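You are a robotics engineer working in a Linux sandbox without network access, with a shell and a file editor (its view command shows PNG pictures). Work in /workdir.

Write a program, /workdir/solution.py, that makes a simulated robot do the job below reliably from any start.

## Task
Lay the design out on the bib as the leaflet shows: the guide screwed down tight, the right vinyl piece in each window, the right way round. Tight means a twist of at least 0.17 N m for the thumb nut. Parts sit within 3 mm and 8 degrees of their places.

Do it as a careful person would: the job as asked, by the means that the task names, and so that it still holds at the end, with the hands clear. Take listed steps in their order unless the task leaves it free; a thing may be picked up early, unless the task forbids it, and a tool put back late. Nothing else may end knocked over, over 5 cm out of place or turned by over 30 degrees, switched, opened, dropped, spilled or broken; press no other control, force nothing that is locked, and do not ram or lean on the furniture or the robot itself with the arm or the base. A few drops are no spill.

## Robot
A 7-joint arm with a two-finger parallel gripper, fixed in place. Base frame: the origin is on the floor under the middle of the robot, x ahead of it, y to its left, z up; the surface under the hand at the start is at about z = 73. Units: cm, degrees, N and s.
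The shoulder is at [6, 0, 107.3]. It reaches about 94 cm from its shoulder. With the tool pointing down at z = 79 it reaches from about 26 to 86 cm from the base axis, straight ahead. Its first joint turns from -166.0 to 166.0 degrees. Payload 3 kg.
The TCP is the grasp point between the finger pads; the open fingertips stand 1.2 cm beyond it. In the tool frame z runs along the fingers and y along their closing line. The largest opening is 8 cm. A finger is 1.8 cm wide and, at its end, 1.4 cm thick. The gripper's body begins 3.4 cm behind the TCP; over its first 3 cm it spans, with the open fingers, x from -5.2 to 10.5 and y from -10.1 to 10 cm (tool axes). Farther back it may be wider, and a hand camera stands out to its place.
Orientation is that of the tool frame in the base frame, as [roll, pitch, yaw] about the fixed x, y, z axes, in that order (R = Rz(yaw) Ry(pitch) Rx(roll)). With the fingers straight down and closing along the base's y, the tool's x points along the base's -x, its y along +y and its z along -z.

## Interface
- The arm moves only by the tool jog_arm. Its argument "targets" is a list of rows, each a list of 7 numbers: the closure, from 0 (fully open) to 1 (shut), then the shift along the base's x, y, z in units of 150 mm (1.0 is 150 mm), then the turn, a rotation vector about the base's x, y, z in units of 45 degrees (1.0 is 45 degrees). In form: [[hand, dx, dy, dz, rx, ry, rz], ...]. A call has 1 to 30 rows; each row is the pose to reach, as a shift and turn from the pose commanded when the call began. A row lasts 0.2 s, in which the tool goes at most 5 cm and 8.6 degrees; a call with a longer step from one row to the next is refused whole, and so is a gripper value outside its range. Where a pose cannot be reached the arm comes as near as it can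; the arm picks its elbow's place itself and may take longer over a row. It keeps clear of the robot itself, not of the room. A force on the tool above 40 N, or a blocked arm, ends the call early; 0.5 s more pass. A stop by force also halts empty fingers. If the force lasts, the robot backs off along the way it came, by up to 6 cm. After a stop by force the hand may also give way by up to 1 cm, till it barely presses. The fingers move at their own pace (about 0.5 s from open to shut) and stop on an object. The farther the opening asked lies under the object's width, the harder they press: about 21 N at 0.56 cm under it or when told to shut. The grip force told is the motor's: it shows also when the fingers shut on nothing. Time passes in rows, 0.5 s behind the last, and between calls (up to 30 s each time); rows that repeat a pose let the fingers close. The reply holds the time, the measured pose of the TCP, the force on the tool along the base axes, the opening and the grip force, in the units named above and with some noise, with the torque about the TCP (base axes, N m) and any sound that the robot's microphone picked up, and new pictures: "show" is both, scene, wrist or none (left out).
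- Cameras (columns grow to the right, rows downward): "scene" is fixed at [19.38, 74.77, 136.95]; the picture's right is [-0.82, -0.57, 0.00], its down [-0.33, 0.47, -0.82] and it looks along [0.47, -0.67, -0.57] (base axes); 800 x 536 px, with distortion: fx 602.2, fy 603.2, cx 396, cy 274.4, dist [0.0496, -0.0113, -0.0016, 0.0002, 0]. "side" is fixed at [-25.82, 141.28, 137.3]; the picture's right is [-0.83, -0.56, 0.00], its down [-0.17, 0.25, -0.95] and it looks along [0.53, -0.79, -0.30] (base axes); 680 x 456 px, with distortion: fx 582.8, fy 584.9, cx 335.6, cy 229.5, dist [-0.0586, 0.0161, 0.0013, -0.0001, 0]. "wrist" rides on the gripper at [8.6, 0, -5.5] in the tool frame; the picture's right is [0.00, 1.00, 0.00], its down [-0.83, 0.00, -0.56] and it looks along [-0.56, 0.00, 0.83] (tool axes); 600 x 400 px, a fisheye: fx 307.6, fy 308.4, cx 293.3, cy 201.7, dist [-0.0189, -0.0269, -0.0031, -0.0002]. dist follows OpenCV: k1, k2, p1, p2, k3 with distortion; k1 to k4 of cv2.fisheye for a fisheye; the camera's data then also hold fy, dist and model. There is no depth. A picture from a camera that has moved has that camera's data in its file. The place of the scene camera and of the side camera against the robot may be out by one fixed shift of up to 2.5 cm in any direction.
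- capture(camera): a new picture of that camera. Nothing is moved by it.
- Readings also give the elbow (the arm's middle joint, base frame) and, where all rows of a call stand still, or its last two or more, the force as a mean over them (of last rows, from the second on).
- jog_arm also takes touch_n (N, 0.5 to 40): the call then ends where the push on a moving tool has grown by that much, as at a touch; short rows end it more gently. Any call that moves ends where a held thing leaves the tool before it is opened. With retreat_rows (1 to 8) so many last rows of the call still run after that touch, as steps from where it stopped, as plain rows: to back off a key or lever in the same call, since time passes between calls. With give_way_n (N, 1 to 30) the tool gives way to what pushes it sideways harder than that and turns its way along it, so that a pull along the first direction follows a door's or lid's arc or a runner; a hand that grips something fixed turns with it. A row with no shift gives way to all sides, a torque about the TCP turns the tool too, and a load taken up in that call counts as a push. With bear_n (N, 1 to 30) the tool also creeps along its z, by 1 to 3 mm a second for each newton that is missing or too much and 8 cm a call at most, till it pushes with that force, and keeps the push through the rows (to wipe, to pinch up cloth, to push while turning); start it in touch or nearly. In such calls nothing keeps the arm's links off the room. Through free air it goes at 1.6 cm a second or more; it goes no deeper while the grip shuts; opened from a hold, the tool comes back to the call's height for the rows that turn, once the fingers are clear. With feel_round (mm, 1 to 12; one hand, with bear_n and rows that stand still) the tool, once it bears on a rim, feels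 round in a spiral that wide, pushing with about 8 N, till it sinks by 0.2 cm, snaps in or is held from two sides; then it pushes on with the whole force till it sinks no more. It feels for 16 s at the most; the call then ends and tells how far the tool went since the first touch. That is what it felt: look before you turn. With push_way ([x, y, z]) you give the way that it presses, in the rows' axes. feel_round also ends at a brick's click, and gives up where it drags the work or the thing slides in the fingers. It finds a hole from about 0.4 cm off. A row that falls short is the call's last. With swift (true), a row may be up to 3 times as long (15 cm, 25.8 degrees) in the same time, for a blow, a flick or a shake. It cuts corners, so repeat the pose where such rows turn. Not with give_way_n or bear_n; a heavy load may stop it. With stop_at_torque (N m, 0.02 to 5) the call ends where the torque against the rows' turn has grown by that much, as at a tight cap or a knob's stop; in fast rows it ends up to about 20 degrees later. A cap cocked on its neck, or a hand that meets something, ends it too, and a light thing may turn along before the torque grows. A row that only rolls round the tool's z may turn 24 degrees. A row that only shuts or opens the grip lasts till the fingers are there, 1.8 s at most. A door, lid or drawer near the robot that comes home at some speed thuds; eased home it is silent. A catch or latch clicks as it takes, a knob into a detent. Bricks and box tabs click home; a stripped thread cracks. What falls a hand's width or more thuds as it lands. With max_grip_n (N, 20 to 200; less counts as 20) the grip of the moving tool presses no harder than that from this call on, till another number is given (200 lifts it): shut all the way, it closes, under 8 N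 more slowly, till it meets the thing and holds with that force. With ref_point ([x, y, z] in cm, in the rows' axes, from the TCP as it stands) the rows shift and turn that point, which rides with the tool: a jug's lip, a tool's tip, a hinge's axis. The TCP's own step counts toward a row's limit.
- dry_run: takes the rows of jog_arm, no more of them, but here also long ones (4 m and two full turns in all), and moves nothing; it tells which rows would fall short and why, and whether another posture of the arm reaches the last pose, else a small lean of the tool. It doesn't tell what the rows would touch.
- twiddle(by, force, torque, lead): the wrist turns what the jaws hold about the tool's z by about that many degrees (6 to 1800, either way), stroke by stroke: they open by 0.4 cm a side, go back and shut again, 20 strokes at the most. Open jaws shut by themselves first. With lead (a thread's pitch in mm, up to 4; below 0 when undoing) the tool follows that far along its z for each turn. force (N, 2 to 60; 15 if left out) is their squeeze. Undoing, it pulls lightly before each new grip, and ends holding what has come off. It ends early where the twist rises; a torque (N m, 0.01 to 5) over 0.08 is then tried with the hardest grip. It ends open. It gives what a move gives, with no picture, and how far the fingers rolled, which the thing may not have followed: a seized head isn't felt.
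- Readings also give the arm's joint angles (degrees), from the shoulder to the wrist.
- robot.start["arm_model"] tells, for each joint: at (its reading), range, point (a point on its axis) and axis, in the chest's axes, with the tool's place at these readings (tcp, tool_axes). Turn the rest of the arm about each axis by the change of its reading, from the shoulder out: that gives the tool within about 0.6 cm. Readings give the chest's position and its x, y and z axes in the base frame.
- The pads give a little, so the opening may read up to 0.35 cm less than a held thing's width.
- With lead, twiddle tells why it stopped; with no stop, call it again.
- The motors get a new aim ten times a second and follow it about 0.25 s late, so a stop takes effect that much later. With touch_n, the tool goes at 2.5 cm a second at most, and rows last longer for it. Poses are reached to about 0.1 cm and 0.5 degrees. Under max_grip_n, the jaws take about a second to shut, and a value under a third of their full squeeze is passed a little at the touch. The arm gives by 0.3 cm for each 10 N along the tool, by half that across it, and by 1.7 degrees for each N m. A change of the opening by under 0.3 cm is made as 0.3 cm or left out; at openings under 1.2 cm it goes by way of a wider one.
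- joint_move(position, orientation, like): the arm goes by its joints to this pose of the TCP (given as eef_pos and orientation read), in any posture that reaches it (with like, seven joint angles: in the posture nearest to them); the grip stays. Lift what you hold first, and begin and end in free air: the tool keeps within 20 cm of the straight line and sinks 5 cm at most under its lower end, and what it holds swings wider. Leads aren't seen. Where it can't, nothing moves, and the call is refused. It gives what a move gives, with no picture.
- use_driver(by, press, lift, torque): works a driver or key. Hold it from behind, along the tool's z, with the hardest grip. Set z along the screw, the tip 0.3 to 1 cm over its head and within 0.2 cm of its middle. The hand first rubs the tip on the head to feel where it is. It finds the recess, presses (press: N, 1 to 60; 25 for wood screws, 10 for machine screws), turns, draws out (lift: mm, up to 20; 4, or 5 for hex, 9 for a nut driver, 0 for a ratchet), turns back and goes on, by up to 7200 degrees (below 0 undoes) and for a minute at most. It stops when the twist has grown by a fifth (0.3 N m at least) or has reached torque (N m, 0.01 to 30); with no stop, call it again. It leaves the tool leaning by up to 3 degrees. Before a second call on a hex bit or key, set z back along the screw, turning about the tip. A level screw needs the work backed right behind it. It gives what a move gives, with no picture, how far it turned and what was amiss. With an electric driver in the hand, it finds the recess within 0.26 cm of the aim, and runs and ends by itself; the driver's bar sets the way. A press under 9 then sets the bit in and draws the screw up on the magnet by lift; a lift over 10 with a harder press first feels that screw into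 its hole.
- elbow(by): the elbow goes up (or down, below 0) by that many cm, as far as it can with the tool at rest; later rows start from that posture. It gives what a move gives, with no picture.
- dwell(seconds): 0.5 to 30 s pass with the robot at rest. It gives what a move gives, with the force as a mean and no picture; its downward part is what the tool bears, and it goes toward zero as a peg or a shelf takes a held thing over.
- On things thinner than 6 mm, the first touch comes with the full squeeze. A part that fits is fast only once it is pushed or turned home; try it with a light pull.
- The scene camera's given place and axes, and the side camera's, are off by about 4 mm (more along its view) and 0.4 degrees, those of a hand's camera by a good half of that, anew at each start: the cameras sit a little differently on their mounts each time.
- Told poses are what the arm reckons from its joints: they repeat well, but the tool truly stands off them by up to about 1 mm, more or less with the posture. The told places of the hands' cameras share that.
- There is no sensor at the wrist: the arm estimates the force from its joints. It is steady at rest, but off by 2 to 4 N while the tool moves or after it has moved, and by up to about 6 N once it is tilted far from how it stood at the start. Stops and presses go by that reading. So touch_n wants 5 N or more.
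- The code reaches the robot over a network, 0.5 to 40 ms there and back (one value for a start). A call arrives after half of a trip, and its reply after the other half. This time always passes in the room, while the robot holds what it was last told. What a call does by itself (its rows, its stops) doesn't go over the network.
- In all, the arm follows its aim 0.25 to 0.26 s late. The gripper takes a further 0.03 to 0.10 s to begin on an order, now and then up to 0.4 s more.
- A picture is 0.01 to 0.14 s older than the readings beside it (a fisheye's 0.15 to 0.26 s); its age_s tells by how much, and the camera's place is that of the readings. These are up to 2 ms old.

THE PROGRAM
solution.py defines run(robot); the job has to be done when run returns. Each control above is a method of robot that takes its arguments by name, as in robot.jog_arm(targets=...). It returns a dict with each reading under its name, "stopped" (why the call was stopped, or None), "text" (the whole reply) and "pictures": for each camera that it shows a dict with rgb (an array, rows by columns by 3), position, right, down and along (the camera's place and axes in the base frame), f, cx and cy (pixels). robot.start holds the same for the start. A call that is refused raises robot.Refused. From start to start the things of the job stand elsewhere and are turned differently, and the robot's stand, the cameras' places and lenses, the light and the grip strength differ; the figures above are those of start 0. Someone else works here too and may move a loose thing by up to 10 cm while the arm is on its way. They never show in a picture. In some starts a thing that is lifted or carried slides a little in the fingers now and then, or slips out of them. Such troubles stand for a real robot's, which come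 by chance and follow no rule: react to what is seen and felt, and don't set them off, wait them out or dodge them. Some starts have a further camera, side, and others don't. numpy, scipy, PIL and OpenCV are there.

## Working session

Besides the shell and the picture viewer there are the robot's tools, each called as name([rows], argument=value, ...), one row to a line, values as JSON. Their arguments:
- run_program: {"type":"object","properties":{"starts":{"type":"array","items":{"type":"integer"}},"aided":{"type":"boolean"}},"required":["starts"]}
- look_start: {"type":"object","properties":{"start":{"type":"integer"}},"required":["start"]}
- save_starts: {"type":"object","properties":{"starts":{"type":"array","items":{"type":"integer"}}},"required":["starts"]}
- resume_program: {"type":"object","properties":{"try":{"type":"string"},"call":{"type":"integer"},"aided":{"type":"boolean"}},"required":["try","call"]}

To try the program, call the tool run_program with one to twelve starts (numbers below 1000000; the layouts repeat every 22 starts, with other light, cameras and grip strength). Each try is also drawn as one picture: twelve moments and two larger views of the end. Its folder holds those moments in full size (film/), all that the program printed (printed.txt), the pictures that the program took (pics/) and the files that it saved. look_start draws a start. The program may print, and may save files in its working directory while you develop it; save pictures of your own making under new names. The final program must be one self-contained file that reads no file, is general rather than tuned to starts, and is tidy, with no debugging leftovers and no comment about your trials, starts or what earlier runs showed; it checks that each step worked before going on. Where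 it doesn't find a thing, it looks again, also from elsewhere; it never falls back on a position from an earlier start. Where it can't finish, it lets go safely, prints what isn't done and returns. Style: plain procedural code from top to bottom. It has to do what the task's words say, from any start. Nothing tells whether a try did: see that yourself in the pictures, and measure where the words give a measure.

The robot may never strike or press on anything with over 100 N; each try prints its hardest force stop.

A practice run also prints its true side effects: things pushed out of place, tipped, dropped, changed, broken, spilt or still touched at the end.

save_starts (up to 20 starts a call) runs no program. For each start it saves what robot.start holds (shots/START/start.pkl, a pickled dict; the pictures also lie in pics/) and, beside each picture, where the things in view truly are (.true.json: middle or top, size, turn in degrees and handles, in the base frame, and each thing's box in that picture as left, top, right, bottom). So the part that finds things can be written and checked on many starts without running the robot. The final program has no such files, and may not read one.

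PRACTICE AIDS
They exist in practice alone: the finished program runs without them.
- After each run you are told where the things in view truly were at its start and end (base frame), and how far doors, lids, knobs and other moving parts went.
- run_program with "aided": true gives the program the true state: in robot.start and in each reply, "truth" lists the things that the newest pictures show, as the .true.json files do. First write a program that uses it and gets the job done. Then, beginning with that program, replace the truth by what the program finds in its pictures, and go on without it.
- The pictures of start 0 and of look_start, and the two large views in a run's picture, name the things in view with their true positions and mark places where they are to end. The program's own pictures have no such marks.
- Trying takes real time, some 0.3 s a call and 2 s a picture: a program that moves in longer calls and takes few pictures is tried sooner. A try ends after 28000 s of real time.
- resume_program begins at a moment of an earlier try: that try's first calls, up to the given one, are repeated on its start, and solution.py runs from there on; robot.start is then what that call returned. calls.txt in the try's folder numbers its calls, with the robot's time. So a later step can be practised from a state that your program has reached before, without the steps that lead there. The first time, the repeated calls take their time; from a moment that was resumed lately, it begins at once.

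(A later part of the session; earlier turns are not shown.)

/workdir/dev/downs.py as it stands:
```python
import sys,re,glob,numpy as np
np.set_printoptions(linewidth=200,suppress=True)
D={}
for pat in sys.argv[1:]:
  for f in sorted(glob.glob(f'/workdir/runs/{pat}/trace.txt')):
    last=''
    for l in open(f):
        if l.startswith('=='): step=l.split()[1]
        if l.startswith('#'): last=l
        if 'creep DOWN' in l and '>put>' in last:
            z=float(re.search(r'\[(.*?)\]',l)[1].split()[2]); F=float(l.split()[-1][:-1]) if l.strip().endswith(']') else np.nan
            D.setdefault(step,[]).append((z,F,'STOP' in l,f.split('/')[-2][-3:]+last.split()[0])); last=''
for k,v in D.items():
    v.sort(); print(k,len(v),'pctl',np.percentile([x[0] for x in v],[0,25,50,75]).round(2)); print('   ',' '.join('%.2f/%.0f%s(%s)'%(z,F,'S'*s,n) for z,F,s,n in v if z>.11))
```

run_program(starts=[122,134,143,146,148,149,151,153,139,140,150,152], aided=true)

```text
start 122: the program ran to its end; ended at 1380 s after 560 calls; force stops 0; side effects: none; picture: runs/034_start122/film.png
truly, at the start (base frame, cm): pressing jig middle [61.8, 0.2, 75.0], turned -172.0 degrees; vinyl letter middle [49.3, -33.4, 74.0], turned -114.0 degrees; vinyl letter middle [57.4, -26.4, 74.5], turned -73.0 degrees; vinyl heart motif middle [67.6, -26.8, 74.5], turned -95.0 degrees; vinyl letter middle [64.9, -35.2, 74.5], turned 4.0 degrees; vinyl letter middle [79.0, -31.7, 74.5], turned 46.0 degrees; vinyl diamond motif middle [80.4, -25.4, 74.5], turned 79.0 degrees; vinyl letter middle [72.7, -41.9, 74.5], turned 52.0 degrees; vinyl flower motif middle [80.6, -39.5, 74.5], turned -111.0 degrees; placement guide middle [70.0, 35.1, 75.0], turned -180.0 degrees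; thumb nut middle [68.0, 23.5, 74.2], turned 117.0 degrees; thumb nut middle [81.4, 22.3, 74.2], turned 28.0 degrees; vinyl star motif middle [59.2, -33.0, 74.5], turned -98.0 degrees; transfer tray middle [70.0, -33.0, 73.6], turned -90.0 degrees; vinyl ring motif middle [66.4, -40.2, 74.5], turned -85.0 degrees
truly, at the end (base frame, cm): pressing jig middle [61.8, 0.2, 75.0], turned -172.0 degrees; vinyl letter middle [58.5, -3.3, 76.4], turned -172.0 degrees; vinyl letter middle [65.7, -2.4, 76.4], turned -173.0 degrees; vinyl heart motif middle [61.3, 3.2, 76.4], turned -172.0 degrees; vinyl letter middle [55.0, -3.9, 76.4], turned -172.0 degrees; vinyl letter middle [69.3, -2.0, 76.4], turned -172.0 degrees; vinyl diamond motif middle [57.9, 1.6, 76.4], turned -172.0 degrees; vinyl letter middle [62.1, -2.8, 76.4], turned -172.0 degrees; vinyl flower motif middle [65.0, 2.5, 76.4], turned -172.0 degrees; placement guide middle [61.9, -1.1, 76.9], turned -172.0 degrees; thumb nut middle [71.3, 6.0, 76.5], turned 114.0 degrees; thumb nut middle [51.0, 3.3, 76.5], turned -21.0 degrees; vinyl star motif middle [59.2, -33.0, 74.5], turned -98.0 degrees; transfer tray middle [70.0, -33.0, 73.6], turned -90.0 degrees
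Mishap: the nut is no longer where it was.
Mishap: the diamond is not in the fingers.
Done.

start 134: the program ran to its end; ended at 1319 s after 520 calls; force stops 0; side effects: none; picture: runs/034_start134/film.png
truly, at the start (base frame, cm): pressing jig middle [71.3, 9.7, 75.0], turned 81.0 degrees; vinyl letter middle [59.6, -30.3, 74.5], turned 111.0 degrees; vinyl letter middle [53.6, -7.8, 74.0], turned 146.0 degrees; vinyl heart motif middle [66.4, -15.8, 74.5], turned -80.0 degrees; vinyl letter middle [74.3, -32.1, 74.5], turned -29.0 degrees; vinyl letter middle [81.0, -30.5, 74.5], turned 15.0 degrees; vinyl diamond motif middle [73.6, -23.0, 74.5], turned -87.0 degrees; vinyl letter middle [77.0, -15.9, 74.5], turned 118.0 degrees; vinyl flower motif middle [83.5, -23.1, 74.5], turned 163.0 degrees; placement guide middle [68.7, 47.2, 75.0], turned -177.0 degrees; thumb nut middle [59.9, 33.4, 74.2], turned -157.0 degrees; thumb nut middle [76.3, 36.1, 74.2], turned 26.0 degrees; vinyl star motif middle [59.2, -23.0, 74.5], turned -98.0 degrees
truly, at the end (base frame, cm): pressing jig middle [71.2, 9.7, 75.0], turned 81.0 degrees; vinyl letter middle [68.6, 13.7, 76.4], turned 81.0 degrees; vinyl letter middle [67.5, 6.7, 76.4], turned 82.0 degrees; vinyl heart motif middle [74.2, 9.4, 76.4], turned 81.0 degrees; vinyl letter middle [69.2, 17.4, 76.4], turned 81.0 degrees; vinyl letter middle [67.0, 3.1, 76.4], turned 81.0 degrees; vinyl diamond motif middle [73.5, 13.0, 76.4], turned 81.0 degrees; vinyl letter middle [68.0, 10.3, 76.4], turned 81.0 degrees; vinyl flower motif middle [72.5, 6.0, 76.4], turned 81.0 degrees; placement guide middle [69.8, 9.9, 76.9], turned 81.0 degrees; thumb nut middle [77.2, 19.1, 76.5],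 turned 176.0 degrees; thumb nut middle [74.1, -1.1, 76.5], turned 26.0 degrees; vinyl star motif middle [59.2, -23.0, 74.5], turned -98.0 degrees
Mishap: the nut is no longer where it was.
Done.

start 143: the program ran to its end; ended at 1298 s after 510 calls; force stops 0; side effects: none; picture: runs/034_start143/film.png
truly, at the start (base frame, cm): pressing jig middle [71.0, 13.4, 75.0], turned -90.0 degrees; vinyl letter middle [59.7, -23.8, 74.5], turned -118.0 degrees; vinyl letter middle [44.9, -8.4, 74.0], turned 97.0 degrees; vinyl heart motif middle [66.4, -10.8, 74.5], turned -80.0 degrees; vinyl letter middle [66.4, -18.0, 74.5], turned -94.0 degrees; vinyl letter middle [74.9, -16.3, 74.5], turned -38.0 degrees; vinyl diamond motif middle [82.8, -15.4, 74.5], turned 21.0 degrees; vinyl letter middle [81.8, -27.4, 74.5], turned -15.0 degrees; vinyl flower motif middle [82.0, -8.9, 74.5], turned 110.0 degrees; placement guide middle [68.9, 50.4, 75.0], turned 178.0 degrees; thumb nut middle [66.3, 38.7, 74.2], turned -155.0 degrees; thumb nut middle [74.8, 37.0, 74.2], turned -175.0 degrees; guide tray middle [68.8, 47.3, 73.6], turned -92.0 degrees
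truly, at the end (base frame, cm): pressing jig middle [70.8, 13.5, 75.0], turned -90.0 degrees; vinyl letter middle [74.1, 9.8, 76.4], turned -89.0 degrees; vinyl letter middle [74.0, 17.1, 76.4], turned -90.0 degrees; vinyl heart motif middle [67.8, 13.5, 76.4], turned -90.0 degrees; vinyl letter middle [74.1, 6.3, 76.4], turned -89.0 degrees; vinyl letter middle [74.0, 20.7, 76.4], turned -90.0 degrees; vinyl diamond motif middle [69.1, 9.8, 76.4], turned -90.0 degrees; vinyl letter middle [74.1, 13.5, 76.4], turned -90.0 degrees; vinyl flower motif middle [69.1, 17.1, 76.4], turned -90.0 degrees; placement guide middle [72.3, 13.4, 76.9], turned -90.0 degrees; thumb nut middle [66.4, 3.2, 76.5], turned 167.0 degrees; thumb nut middle [66.3, 23.6, 76.5], turned -175.0 degrees; vinyl star motif middle [59.2, -18.0, 74.5], turned -98.0 degrees; transfer tray middle [70.0, -18.0, 73.6], turned -90.0 degrees
Done.

start 146: the program ran to its end; ended at 1330 s after 524 calls; force stops 0; side effects: none; picture: runs/034_start146/film.png
truly, at the start (base frame, cm): pressing jig middle [58.7, 0.3, 75.0], turned -12.0 degrees; vinyl letter middle [49.6, -20.8, 74.0], turned 33.0 degrees; vinyl letter middle [49.2, -32.2, 74.0], turned 7.0 degrees; vinyl heart motif middle [69.1, -18.3, 74.5], turned -19.0 degrees; vinyl letter middle [66.4, -28.0, 74.5], turned -94.0 degrees; vinyl letter middle [78.5, -22.0, 74.5], turned -55.0 degrees; vinyl diamond motif middle [73.6, -28.0, 74.5], turned -87.0 degrees; vinyl letter middle [75.9, -37.8, 74.5], turned 69.0 degrees; vinyl flower motif middle [82.7, -35.8, 74.5], turned 83.0 degrees; placement guide middle [69.3, 42.6, 75.0], turned 177.0 degrees; thumb nut middle [56.0, 22.1, 73.7], turned 152.0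 degrees; thumb nut middle [73.8, 30.1, 74.2], turned 87.0 degrees
truly, at the end (base frame, cm): pressing jig middle [58.6, 0.4, 75.0], turned -12.0 degrees; vinyl letter middle [62.8, 2.7, 76.4], turned -12.0 degrees; vinyl letter middle [55.8, 4.2, 76.4], turned -12.0 degrees; vinyl heart motif middle [58.0, -2.6, 76.4], turned -12.0 degrees; vinyl letter middle [66.3, 2.0, 76.4], turned -12.0 degrees; vinyl letter middle [52.3, 5.0, 76.4], turned -12.0 degrees; vinyl diamond motif middle [61.8, -2.2, 76.4], turned -12.0 degrees; vinyl letter middle [59.3, 3.5, 76.4], turned -12.0 degrees; vinyl flower motif middle [54.7, -0.7, 76.4], turned -12.0 degrees; placement guide middle [58.9, 1.7, 76.9], turned -12.0 degrees; thumb nut middle [67.7, -6.2, 76.5], turned 123.0 degrees; thumb nut middle [47.7, -1.9, 76.5], turned 33.0 degrees; vinyl star motif middle [59.2, -28.0, 74.5], turned -98.0 degrees; transfer tray middle [70.0, -28.0, 73.6], turned -90.0 degrees
Mishap: the nut is not in the fingers.
Done.

start 148: the program ran to its end; ended at 1370 s after 552 calls; force stops 0; side effects: none; picture: runs/034_start148/film.png
truly, at the start (base frame, cm): pressing jig middle [66.9, 14.4, 75.0], turned -98.0 degrees; vinyl letter middle [47.7, -17.6, 74.0], turned 173.0 degrees; vinyl letter middle [59.2, -25.2, 74.5], turned -87.0 degrees; vinyl heart motif middle [63.5, -11.0, 74.5], turned -164.0 degrees; vinyl letter middle [66.4, -18.0, 74.5], turned -94.0 degrees; vinyl letter middle [81.0, -23.4, 74.5], turned -42.0 degrees; vinyl diamond motif middle [76.8, -10.9, 74.5], turned -156.0 degrees; vinyl letter middle [73.6, -25.2, 74.5], turned -80.0 degrees; vinyl flower motif middle [73.8, -18.5, 74.5], turned 38.0 degrees; placement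 guide middle [71.7, 53.0, 75.0], turned -179.0 degrees; thumb nut middle [61.3, 39.1, 74.2], turned 56.0 degrees; thumb nut middle [74.8, 39.8, 74.2], turned 179.0 degrees; vinyl star motif middle [59.2, -18.0, 74.5], turned -98.0 degrees
truly, at the end (base frame, cm): pressing jig middle [66.6, 14.4, 75.0], turned -98.0 degrees; vinyl letter middle [69.3, 10.4, 76.4], turned -98.0 degrees; vinyl letter middle [70.4, 17.4, 76.4], turned -98.0 degrees; vinyl heart motif middle [63.7, 14.9, 76.4], turned -98.0 degrees; vinyl letter middle [68.8, 6.7, 76.4], turned -98.0 degrees; vinyl letter middle [70.9, 21.0, 76.4], turned -98.0 degrees; vinyl diamond motif middle [64.3, 11.1, 76.4], turned -98.0 degrees; vinyl letter middle [69.8, 13.9, 76.4], turned -98.0 degrees; vinyl flower motif middle [65.4, 18.2, 76.4], turned -98.0 degrees; placement guide middle [68.0, 14.2, 76.9], turned -98.0 degrees; thumb nut middle [60.7, 4.9, 76.5], turned 9.0 degrees; thumb nut middle [63.6, 25.1, 76.5], turned 168.0 degrees; vinyl star motif middle [59.2, -18.0, 74.5], turned -98.0 degrees
Mishap: the guide does not sit on both studs.
Done.

start 149: the program ran to its end; ended at 1304 s after 508 calls; force stops 0; side effects: none; picture: runs/034_start149/film.png
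truly, at the start (base frame, cm): pressing jig middle [67.3, 7.9, 75.0], turned -177.0 degrees; vinyl letter middle [48.9, -15.6, 74.0], turned -66.0 degrees; vinyl letter middle [58.0, -32.8, 74.5], turned -43.0 degrees; vinyl heart motif middle [67.3, -20.4, 74.5], turned 88.0 degrees; vinyl letter middle [76.9, -17.6, 74.5], turned -59.0 degrees; vinyl letter middle [83.0, -17.1, 74.5], turned -45.0 degrees; vinyl diamond motif middle [73.6, -23.0, 74.5], turned -87.0 degrees; vinyl letter middle [77.5, -28.4, 74.5], turned -165.0 degrees; vinyl flower motif middle [80.8, -23.0, 74.5], turned -94.0 degrees; placement guide middle [70.0, 45.1, 75.0], turned -180.0 degrees; thumb nut middle [66.6, 30.6, 74.2], turned 47.0 degrees; thumb nut middle [78.6, 32.2, 74.2], turned 69.0 degrees; guide tray middle [70.0, 42.0, 73.6], turned -90.0 degrees; vinyl star motif middle [59.2, -23.0, 74.5], turned -98.0 degrees
truly, at the end (base frame, cm): pressing jig middle [67.2, 7.9, 75.0], turned -177.0 degrees; vinyl letter middle [63.8, 4.4, 76.4], turned -176.0 degrees; vinyl letter middle [71.0, 4.9, 76.4], turned -176.0 degrees; vinyl heart motif middle [67.1, 10.9, 76.4], turned -176.0 degrees; vinyl letter middle [60.2, 4.2, 76.4], turned -177.0 degrees; vinyl letter middle [74.7, 5.1, 76.4], turned -177.0 degrees; vinyl diamond motif middle [63.6, 9.5, 76.4], turned -177.0 degrees; vinyl letter middle [67.5, 4.6, 76.4], turned -176.0 degrees; vinyl flower motif middle [70.8, 9.9, 76.4], turned -177.0 degrees; placement guide middle [67.4, 6.4, 76.9], turned -177.0 degrees; thumb nut middle [56.8, 11.8, 76.5], turned 10.0 degrees; thumb nut middle [77.2, 12.9, 76.5], turned 84.0 degrees; vinyl star motif middle [59.2, -23.0, 74.5], turned -98.0 degrees; transfer tray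 middle [70.0, -23.0, 73.6], turned -90.0 degrees
Done.

start 151: the program ran to its end; ended at 1334 s after 552 calls; force stops 0; side effects: none; picture: runs/034_start151/film.png
truly, at the start (base frame, cm): pressing jig middle [67.9, 4.1, 75.0], turned -93.0 degrees; vinyl letter middle [48.8, -29.3, 74.0], turned -2.0 degrees; vinyl letter middle [57.2, -34.5, 74.5], turned 154.0 degrees; vinyl heart motif middle [79.3, -20.7, 74.5], turned -78.0 degrees; vinyl letter middle [65.2, -27.0, 74.5], turned -148.0 degrees; vinyl letter middle [72.8, -29.1, 74.5], turned 6.0 degrees; vinyl diamond motif middle [83.2, -28.1, 74.5], turned -143.0 degrees; vinyl letter middle [73.3, -18.7, 74.5], turned 128.0 degrees; vinyl flower motif middle [81.0, -35.5, 74.5], turned 141.0 degrees; placement guide middle [69.1, 41.5, 75.0], turned 179.0 degrees; thumb nut middle [65.4, 28.4, 74.2], turned 107.0 degrees; thumb nut middle [69.6, 29.2, 74.2], turned 2.0 degrees; vinyl star motif middle [59.2, -28.0, 74.5], turned -98.0 degrees; transfer tray middle [70.0, -28.0, 73.6], turned -90.0 degrees; vinyl ring motif middle [66.4, -35.2, 74.5], turned -85.0 degrees
truly, at the end (base frame, cm): pressing jig middle [67.9, 4.1, 75.0], turned -93.0 degrees; vinyl letter middle [70.9, 0.3, 76.4], turned -93.0 degrees; vinyl letter middle [71.3, 7.5, 76.4], turned -93.0 degrees; vinyl heart motif middle [64.8, 4.3, 76.4], turned -93.0 degrees; vinyl letter middle [70.7, -3.2, 76.4], turned -93.0 degrees; vinyl letter middle [71.5, 11.2, 76.4], turned -93.0 degrees; vinyl diamond motif middle [65.8, 0.6, 76.4], turned -93.0 degrees; vinyl letter middle [71.0, 4.0, 76.4], turned -93.0 degrees; vinyl flower motif middle [66.3, 7.8, 76.4], turned -93.0 degrees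; placement guide middle [69.3, 4.0, 76.9], turned -93.0 degrees; thumb nut middle [64.0, 14.6, 76.5], turned 94.0 degrees; thumb nut middle [62.9, -5.8, 76.5], turned -95.0 degrees; vinyl star motif middle [59.3, -28.0, 74.5], turned -98.0 degrees
Mishap: the nut is not in the fingers.
Done.

start 153: the program ran to its end; ended at 1336 s after 523 calls; force stops 0; side effects: none; picture: runs/034_start153/film.png
truly, at the start (base frame, cm): pressing jig middle [67.2, 16.6, 75.0], turned -5.0 degrees; vinyl letter middle [38.0, -15.1, 74.0], turned -1.0 degrees; vinyl letter middle [59.5, -6.1, 74.5], turned -179.0 degrees; vinyl heart motif middle [80.3, -3.3, 74.5], turned 116.0 degrees; vinyl letter middle [82.4, -18.8, 74.5], turned 176.0 degrees; vinyl letter middle [73.6, -5.8, 74.5], turned -98.0 degrees; vinyl diamond motif middle [76.9, -19.2, 74.5], turned -88.0 degrees; vinyl letter middle [80.9, -9.9, 74.5], turned 137.0 degrees; vinyl flower motif middle [67.6, -14.6, 74.5], turned -175.0 degrees; placement guide middle [70.0, 55.1, 75.0], turned -180.0 degrees; thumb nut middle [55.1, 36.8, 73.7], turned -106.0 degrees; thumb nut middle [69.2, 44.5, 74.2], turned -178.0 degrees; guide tray middle [70.0, 52.0, 73.6], turned -90.0 degrees
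truly, at the end (base frame, cm): pressing jig middle [67.1, 16.6, 75.0], turned -5.0 degrees; vinyl letter middle [71.1, 19.4, 76.4], turned -6.0 degrees; vinyl letter middle [63.8, 20.2, 76.4], turned -5.0 degrees; vinyl heart motif middle [66.9, 13.7, 76.4], turned -5.0 degrees; vinyl letter middle [74.6, 19.1, 76.4], turned -5.0 degrees; vinyl letter middle [60.2, 20.5, 76.4], turned -5.0 degrees; vinyl diamond motif middle [70.6, 14.6, 76.4], turned -5.0 degrees; vinyl letter middle [67.5, 19.9, 76.4], turned -6.0 degrees; vinyl flower motif middle [63.4, 15.2, 76.4], turned -5.0 degrees; placement guide middle [67.3, 18.0, 76.9], turned -5.0 degrees; thumb nut middle [76.9, 11.3, 76.5], turned -110.0 degrees; thumb nut middle [56.6, 13.0, 76.5], turned 165.0 degrees; vinyl star motif middle [59.2, -13.0, 74.5], turned -98.0 degrees; transfer tray middle [70.0, -13.0, 73.6], turned -90.0 degrees
Mishap: the fingers met something beside the guide.
Done.

start 139: the program ran to its end; ended at 1322 s after 527 calls; force stops 0; side effects: none; picture: runs/034_start139/film.png
truly, at the start (base frame, cm): pressing jig middle [60.5, 7.0, 75.0], turned -162.0 degrees; vinyl letter middle [60.5, -30.7, 74.5], turned 44.0 degrees; vinyl letter middle [45.9, -21.6, 74.0], turned 126.0 degrees; vinyl heart motif middle [66.2, -18.0, 74.5], turned -113.0 degrees; vinyl letter middle [66.4, -23.0, 74.5], turned -94.0 degrees; vinyl letter middle [81.9, -23.2, 74.5], turned -102.0 degrees; vinyl diamond motif middle [83.1, -14.7, 74.5], turned 56.0 degrees; vinyl letter middle [80.9, -28.9, 74.5], turned 175.0 degrees; vinyl flower motif middle [72.6, -26.4, 74.5], turned 25.0 degrees; placement guide middle [68.2, 46.7, 75.0], turned 176.0 degrees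; thumb nut middle [64.1, 26.8, 73.7], turned 81.0 degrees; thumb nut middle [80.8, 34.8, 74.2], turned 45.0 degrees; vinyl star motif middle [59.2, -23.0, 74.5], turned -98.0 degrees; vinyl ring motif middle [66.4, -30.2, 74.5], turned -85.0 degrees; transfer tray middle [70.0, -23.0, 73.6], turned -90.0 degrees
truly, at the end (base frame, cm): pressing jig middle [60.4, 7.0, 75.0], turned -162.0 degrees; vinyl letter middle [58.0, 2.8, 76.4], turned -161.0 degrees; vinyl letter middle [65.0, 5.0, 76.4], turned -162.0 degrees; vinyl heart motif middle [59.5, 9.8, 76.4], turned -162.0 degrees; vinyl letter middle [54.6, 1.7, 76.4], turned -162.0 degrees; vinyl letter middle [68.3, 6.1, 76.4], turned -162.0 degrees; vinyl diamond motif middle [56.5, 7.5, 76.4], turned -162.0 degrees; vinyl letter middle [61.5, 4.0, 76.4], turned -162.0 degrees; vinyl flower motif middle [63.4, 9.8, 76.4], turned -162.0 degrees; placement guide middle [60.9, 5.6, 76.9], turned -162.0 degrees; thumb nut middle [68.7, 14.5, 76.5], turned 78.0 degrees; thumb nut middle [49.3, 8.1, 76.5], turned 57.0 degrees; vinyl star motif middle [59.2, -23.0, 74.5], turned -98.0 degrees; transfer tray middle [70.0, -23.0, 73.6], turned -90.0 degrees
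Mishap: the flower is not in the fingers.
Done.

start 140: the program ran to its end; ended at 1305 s after 523 calls; force stops 0; side effects: none; picture: runs/034_start140/film.png
truly, at the start (base frame, cm): pressing jig middle [66.9, 11.2, 75.0], turned -91.0 degrees; vinyl letter middle [37.6, -18.6, 74.0], turned -51.0 degrees; vinyl letter middle [47.5, -7.1, 74.0], turned 84.0 degrees; vinyl heart motif middle [81.4, -15.2, 74.5], turned -100.0 degrees; vinyl letter middle [76.0, -32.8, 74.5], turned -25.0 degrees; vinyl letter middle [63.9, -14.7, 74.5], turned 173.0 degrees; vinyl diamond motif middle [77.3, -26.3, 74.5], turned 42.0 degrees; vinyl letter middle [83.2, -31.8, 74.5], turned -66.0 degrees; vinyl flower motif middle [78.7, -20.6, 74.5], turned 90.0 degrees; placement guide middle [69.3, 47.4, 75.0], turned 176.0 degrees; thumb nut middle [63.5, 35.5, 74.2], turned 86.0 degrees; thumb nut middle [72.3, 34.3, 74.2], turned -66.0 degrees; vinyl star motif middle [59.2, -23.0, 74.5], turned -98.0 degrees; transfer tray middle [70.0, -23.0, 73.6], turned -90.0 degrees
truly, at the end (base frame, cm): pressing jig middle [66.8, 11.2, 75.0], turned -91.0 degrees; vinyl letter middle [70.0, 7.5, 76.4], turned -91.0 degrees; vinyl letter middle [70.2, 14.8, 76.4], turned -90.0 degrees; vinyl heart motif middle [63.9, 11.3, 76.4], turned -91.0 degrees; vinyl letter middle [70.0, 3.9, 76.4], turned -90.0 degrees; vinyl letter middle [70.2, 18.4, 76.4], turned -90.0 degrees; vinyl diamond motif middle [65.1, 7.6, 76.4], turned -90.0 degrees; vinyl letter middle [70.2, 11.2, 76.4], turned -91.0 degrees; vinyl flower motif middle [65.2, 14.9, 76.4], turned -91.0 degrees; placement guide middle [68.3, 11.2, 76.9], turned -91.0 degrees; thumb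 nut middle [62.2, 1.0, 76.5], turned 69.0 degrees; thumb nut middle [62.4, 21.4, 76.5], turned -48.0 degrees; vinyl star motif middle [59.2, -23.0, 74.5], turned -98.0 degrees
Mishap: the nut is no longer where it was.
Done.

start 150: the program ran to its end; ended at 1274 s after 502 calls; force stops 0; side effects: none; picture: runs/034_start150/film.png
truly, at the start (base frame, cm): pressing jig middle [59.4, -2.3, 75.0], turned -179.0 degrees; vinyl letter middle [59.7, -27.2, 74.5], turned 23.0 degrees; vinyl letter middle [48.9, -27.9, 74.0], turned 9.0 degrees; vinyl heart motif middle [69.8, -28.1, 74.5], turned 148.0 degrees; vinyl letter middle [83.4, -40.3, 74.5], turned -19.0 degrees; vinyl letter middle [80.1, -26.8, 74.5], turned 152.0 degrees; vinyl diamond motif middle [73.7, -36.1, 74.5], turned 30.0 degrees; vinyl letter middle [73.5, -42.6, 74.5], turned 0.0 degrees; vinyl flower motif middle [65.7, -34.5, 74.5], turned 114.0 degrees; placement guide middle [69.2, 35.5, 75.0], turned 178.0 degrees; thumb nut middle [58.0, 22.5, 74.2], turned 126.0 degrees; thumb nut middle [82.9, 23.7, 74.2], turned 126.0 degrees; guide tray middle [69.1, 32.4, 73.6], turned -92.0 degrees
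truly, at the end (base frame, cm): pressing jig middle [59.4, -2.4, 75.0], turned -179.0 degrees; vinyl letter middle [55.9, -5.7, 76.4], turned -179.0 degrees; vinyl letter middle [63.1, -5.6, 76.4], turned -179.0 degrees; vinyl heart motif middle [59.3, 0.6, 76.4], turned -179.0 degrees; vinyl letter middle [52.3, -5.7, 76.4], turned -179.0 degrees; vinyl letter middle [66.7, -5.5, 76.4], turned -179.0 degrees; vinyl diamond motif middle [55.8, -0.7, 76.4], turned -179.0 degrees; vinyl letter middle [59.4, -5.6, 76.4], turned -179.0 degrees; vinyl flower motif middle [63.0, -0.5, 76.4], turned -179.0 degrees; placement guide middle [59.4, -3.8, 76.9], turned -179.0 degrees; thumb nut middle [49.1, 1.9, 76.5], turned 87.0 degrees; thumb nut middle [69.5, 2.3, 76.5], turned 158.0 degrees; vinyl star motif middle [59.2, -33.0, 74.5], turned -98.0 degrees; transfer tray middle [70.0, -33.0, 73.6], turned -90.0 degrees
Done.

start 152: the program ran to its end; ended at 1284 s after 507 calls; force stops 0; side effects: none; picture: runs/034_start152/film.png
truly, at the start (base frame, cm): pressing jig middle [73.5, 0.5, 75.0], turned -89.0 degrees; vinyl letter middle [40.2, -25.7, 74.0], turned -60.0 degrees; vinyl letter middle [59.6, -27.6, 74.5], turned 175.0 degrees; vinyl heart motif middle [64.8, -26.8, 74.5], turned 177.0 degrees; vinyl letter middle [67.5, -33.3, 74.5], turned 113.0 degrees; vinyl letter middle [78.2, -22.5, 74.5], turned -87.0 degrees; vinyl diamond motif middle [74.6, -31.4, 74.5], turned 91.0 degrees; vinyl letter middle [77.9, -41.1, 74.5], turned -107.0 degrees; vinyl flower motif middle [83.6, -31.4, 74.5], turned -167.0 degrees; placement guide middle [69.0, 36.6, 75.0], turned -179.0 degrees; thumb nut middle [67.1, 24.5, 74.2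], turned -121.0 degrees; thumb nut middle [78.2, 23.7, 74.2], turned 17.0 degrees
truly, at the end (base frame, cm): pressing jig middle [73.4, 0.6, 75.0], turned -89.0 degrees; vinyl letter middle [76.8, -3.0, 76.4], turned -88.0 degrees; vinyl letter middle [76.6, 4.3, 76.4], turned -89.0 degrees; vinyl heart motif middle [70.5, 0.5, 76.4], turned -89.0 degrees; vinyl letter middle [76.8, -6.6, 76.4], turned -89.0 degrees; vinyl letter middle [76.6, 7.7, 76.4], turned -89.0 degrees; vinyl diamond motif middle [71.8, -3.1, 76.4], turned -89.0 degrees; vinyl letter middle [76.7, 0.7, 76.4], turned -89.0 degrees; vinyl flower motif middle [71.6, 4.1, 76.4], turned -89.0 degrees; placement guide middle [74.9, 0.6, 76.9], turned -89.0 degrees; thumb nut middle [69.1, -9.7, 76.5], turned -171.0 degrees; thumb nut middle [68.7, 10.7, 76.5], turned 39.0 degrees; vinyl star motif middle [59.4, -32.9, 74.5], turned -98.0 degrees
Done.
```

```bash
cd /workdir && python dev/digest.py '034_*' && python dev/downs.py '034_*'
```

```text
##### 034_start122
  plans nut:10/3 flower:215/-36r3
  [seat_guide  #21] creep DOWN STOP [0.01 0.   0.68] [ 0.   -0.   -0.11] None
  [fasten 10.2 -5.8 #43] PRINT Mishap: the nut is no longer where it was.
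  [C #74] RESEMBLES C False
  [C #80] creep DOWN STOP [ 0.06 -0.03  0.48] [0.09 0.09 0.2 ] None
  [diamond #124] PRINT Mishap: the diamond is not in the fingers.
  [diamond #130] creep DOWN STOP [ 0.04 -0.03  0.45] [-0.13 -0.21  0.33] None
  minq ji.seat_gu=0.63 ji.find_st=0.72 nu.find_st=0.16 nu.measure=0.06 nu.check_h=0.74 pi.check_h=0.36
  END clock 1379.9 mou snaps #136
##### 034_start134
  plans nut:30/3 L:0/6 flower:0/-6
  [seat_guide  #21] creep DOWN STOP [ 0.06 -0.02  0.68] [-0.2  -0.01 -0.06] None
  [fasten 10.2 -5.8 #42] PRINT Mishap: the nut is no longer where it was.
  minq ji.seat_gu=0.57 ji.find_st=0.68 nu.find_st=0.18 nu.measure=0.00 nu.check_h=0.69
  END clock 1319.4 mou snaps #130
##### 034_start139
  plans nut:20/12 C:180/6 K:190/-3
  [seat_guide  #21] creep DOWN STOP [0.04 0.06 0.66] [ 0.1  -0.01 -0.12] None
  [L #53] !! call 238 lay_piece>pick_up>jaws None [0.05 0.   0.26] [0.62, 1.38, 2.02] w 0.04 [-0.3 49.9]
  [L #53] !! call 239 lay_piece>pick_up>move None [-0.05  0.02 -0.31] [-0.51, 0.59, -1.0] w 0.04 [-0.5 49.8]
  [L #56] creep DOWN STOP [ 0.07 -0.03  0.36] [ 0.28 -0.36  0.14] [-1.
  [K #84] creep DOWN STOP [ 0.02 -0.03  0.44] [ 0.02 -0.21 -0.15] None
  [flower #100] PRINT Mishap: the flower is not in the fingers.
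  minq ji.seat_gu=0.68 ji.find_st=0.73 nu.find_st=0.18 nu.check_h=0.12 pi.check_h=0.43
  END clock 1321.5 mou snaps #129
##### 034_start140
  plans nut:30/15 C:180/-27
  [seat_guide  #21] creep DOWN STOP [0.11 0.07 0.69] [ 0.1  -0.01  0.24] None
  [seat_guide  #22] !! call 74 seat_guide>travel>move None [-0.14 -0.07 -0.06] [0.26, 0.42, -1.76] w 1.8 [-5.1 81.4]
  [fasten -10.2 -5.8 #31] PRINT Mishap: the nut is no longer where it was.
  minq ji.seat_gu=0.55 nu.find_st=0.13 nu.measure=0.01 nu.check_h=0.30
  END clock 1305.2 mou snaps #131
##### 034_start143
  plans C:180/-6 flower:180/-3r-3
  [seat_guide  #21] creep DOWN STOP [0.02 0.08 0.65] [ 0.1 -0.  -0. ] None
  minq ji.seat_gu=0.56 ji.find_st=0.73 nu.find_st=0.12 nu.check_h=0.22
  END clock 1297.9 mou snaps #125
##### 034_start146
  plans flower:15/-24
  [seat_guide  #21] creep DOWN STOP [0.01 0.08 0.68] [ 0.1  -0.   -0.13] None
  [seat_guide  #21] !! call 83 seat_guide>pick_up>move None [-0.02 -0.13 -0.09] [0.25, -0.58, -0.92] w 1.8 [ -6.8 102.6]
  [fasten -10.2 -5.8 #31] PRINT Mishap: the nut is not in the fingers.
  minq ji.seat_gu=0.62 nu.find_st=0.17 nu.measure=0.71 nu.check_h=0.18
  END clock 1330.5 mou snaps #129
##### 034_start148
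  plans guide:195/15 nut:70/3 L:180/-3 flower:0/-15
  [seat_guide  #21] creep DOWN STOP [0.09 0.04 0.67] [ 0.07  0.12 -0.05] None
  [seat_guide  #26] PRINT Mishap: the guide does not sit on both studs.
  [seat_guide  #31] creep DOWN STOP [ 0.   -0.    0.67] [ 0.08 -0.11 -0.03] None
  minq ji.seat_gu=0.67 ji.find_st=0.72 nu.find_st=0.16 nu.check_h=0.74
  END clock 1370.1 mou snaps #136
##### 034_start149
  plans nut:30/3 L:200/-15 flower:180/-12
  [seat_guide  #21] creep DOWN STOP [ 0.04 -0.03  0.74] [-0.2  -0.1   0.09] None
  [fasten -10.2 -5.8 #31] !! call 122 fasten>pick_up>move None [-0.05  0.02 -0.36] [-1.65, -0.07, -0.55] w 2.35 [-1.2 39.1]
  [diamond #119] creep DOWN STOP [0.08 0.04 0.41] [-0.01 -0.21  0.13] None
  minq ji.seat_gu=0.58 ji.find_st=0.66 nu.find_st=0.19 nu.check_h=0.74
  END clock 1303.9 mou snaps #125
##### 034_start150
  plans nut:0/6 C:0/3 Y:175/-27
  [seat_guide  #21] creep DOWN STOP [0.03 0.05 0.71] [-0.   -0.1  -0.08] None
  minq ji.seat_gu=0.69 ji.find_st=0.71 nu.find_st=0.17 nu.measure=0.72 nu.check_h=0.19 pi.measure=0.70
  END clock 1274.0 mou snaps #124
##### 034_start151
  plans flower:180/12 heart:170/3 diamond:160/18
  [seat_guide  #21] creep DOWN STOP [0.03 0.02 0.69] [-0.   -0.1  -0.01] None
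  [fasten -10.2 -5.8 #31] PRINT Mishap: the nut is not in the fingers.
  [fasten -10.2 -5.8 #39] creep DOWN STOP [ 0.03 -0.03  0.59] [-0.04 -0.18 -0.11] None
  [fasten -10.2 -5.8 #40] creep DOWN STOP [-0.01 -0.03  0.59] [ 0.14 -0.02  0.01] None
  [U #75] !! call 314 lay_piece>pick_up>travel>move None [-0.02  0.04  0.15] [-0.2, -0.1, 0.16] w 0.99 [-17.9  34.9]
  [U #82] !! call 339 lay_piece>inspect>look_at>travel>move None [ 0.02 -0.12  0.1 ] [-2.05, -0.21, 0.77] w 8.01 [-10.4  45. ]
  [C #83] !! call 341 lay_piece>pick_up>find>jaws None [ 0.02 -0.12  0.1 ] [-2.03, -0.15, 0.81] w 8.01 [-10.4  45. ]
  minq ji.seat_gu=0.64 nu.find_st=0.18 nu.check_h=0.73
  END clock 1334.4 mou snaps #139
##### 034_start152
  plans C:210/-27 flower:160/18
  [seat_guide  #21] creep DOWN STOP [ 0.03 -0.    0.7 ] [-0.09 -0.04  0.1 ] None
  [fasten -10.2 -5.8 #31] creep DOWN STOP [-0.01 -0.03  0.35] [ 0.13 -0.06 -0.15] None
  [diamond #120] creep DOWN STOP [0.02 0.05 0.49] [ 0.03 -0.32  0.22] [-3.8, 
  minq nu.find_st=0.18 nu.check_h=0.16
  END clock 1284.3 mou snaps #126
##### 034_start153
  plans guide:0/-6 guide:25/-6 Y:180/3
  [seat_guide  #21] creep DOWN STOP [-0.01  0.1   1.7 ] [-0.1   0.1   0.09] None
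  [seat_guide  #21] PRINT Mishap: the fingers met something beside the guide.
  [seat_guide  #26] creep DOWN STOP [ 0.03 -0.03  0.73] [ 0.05  0.13 -0.08] None
  minq ji.seat_gu=0.74 ji.find_st=0.73 nu.find_st=0.17
  END clock 1336.1 mou snaps #129
seat_guide 13 pctl [-0.02  0.    0.    0.01]
    
fasten 27 pctl [-0.09 -0.04  0.01  0.02]
    0.16/1(134#50) 0.59/nanS(151#39) 0.59/nanS(151#40)
lay_piece 105 pctl [-0.05  0.    0.02  0.05]
    0.23/4(148#76) 0.23/7(148#75) 0.36/7S(139#56) 0.41/nanS(149#119) 0.42/6(152#83) 0.44/nanS(139#84) 0.45/nanS(122#130) 0.48/nanS(122#80) 0.49/10S(152#120)
```

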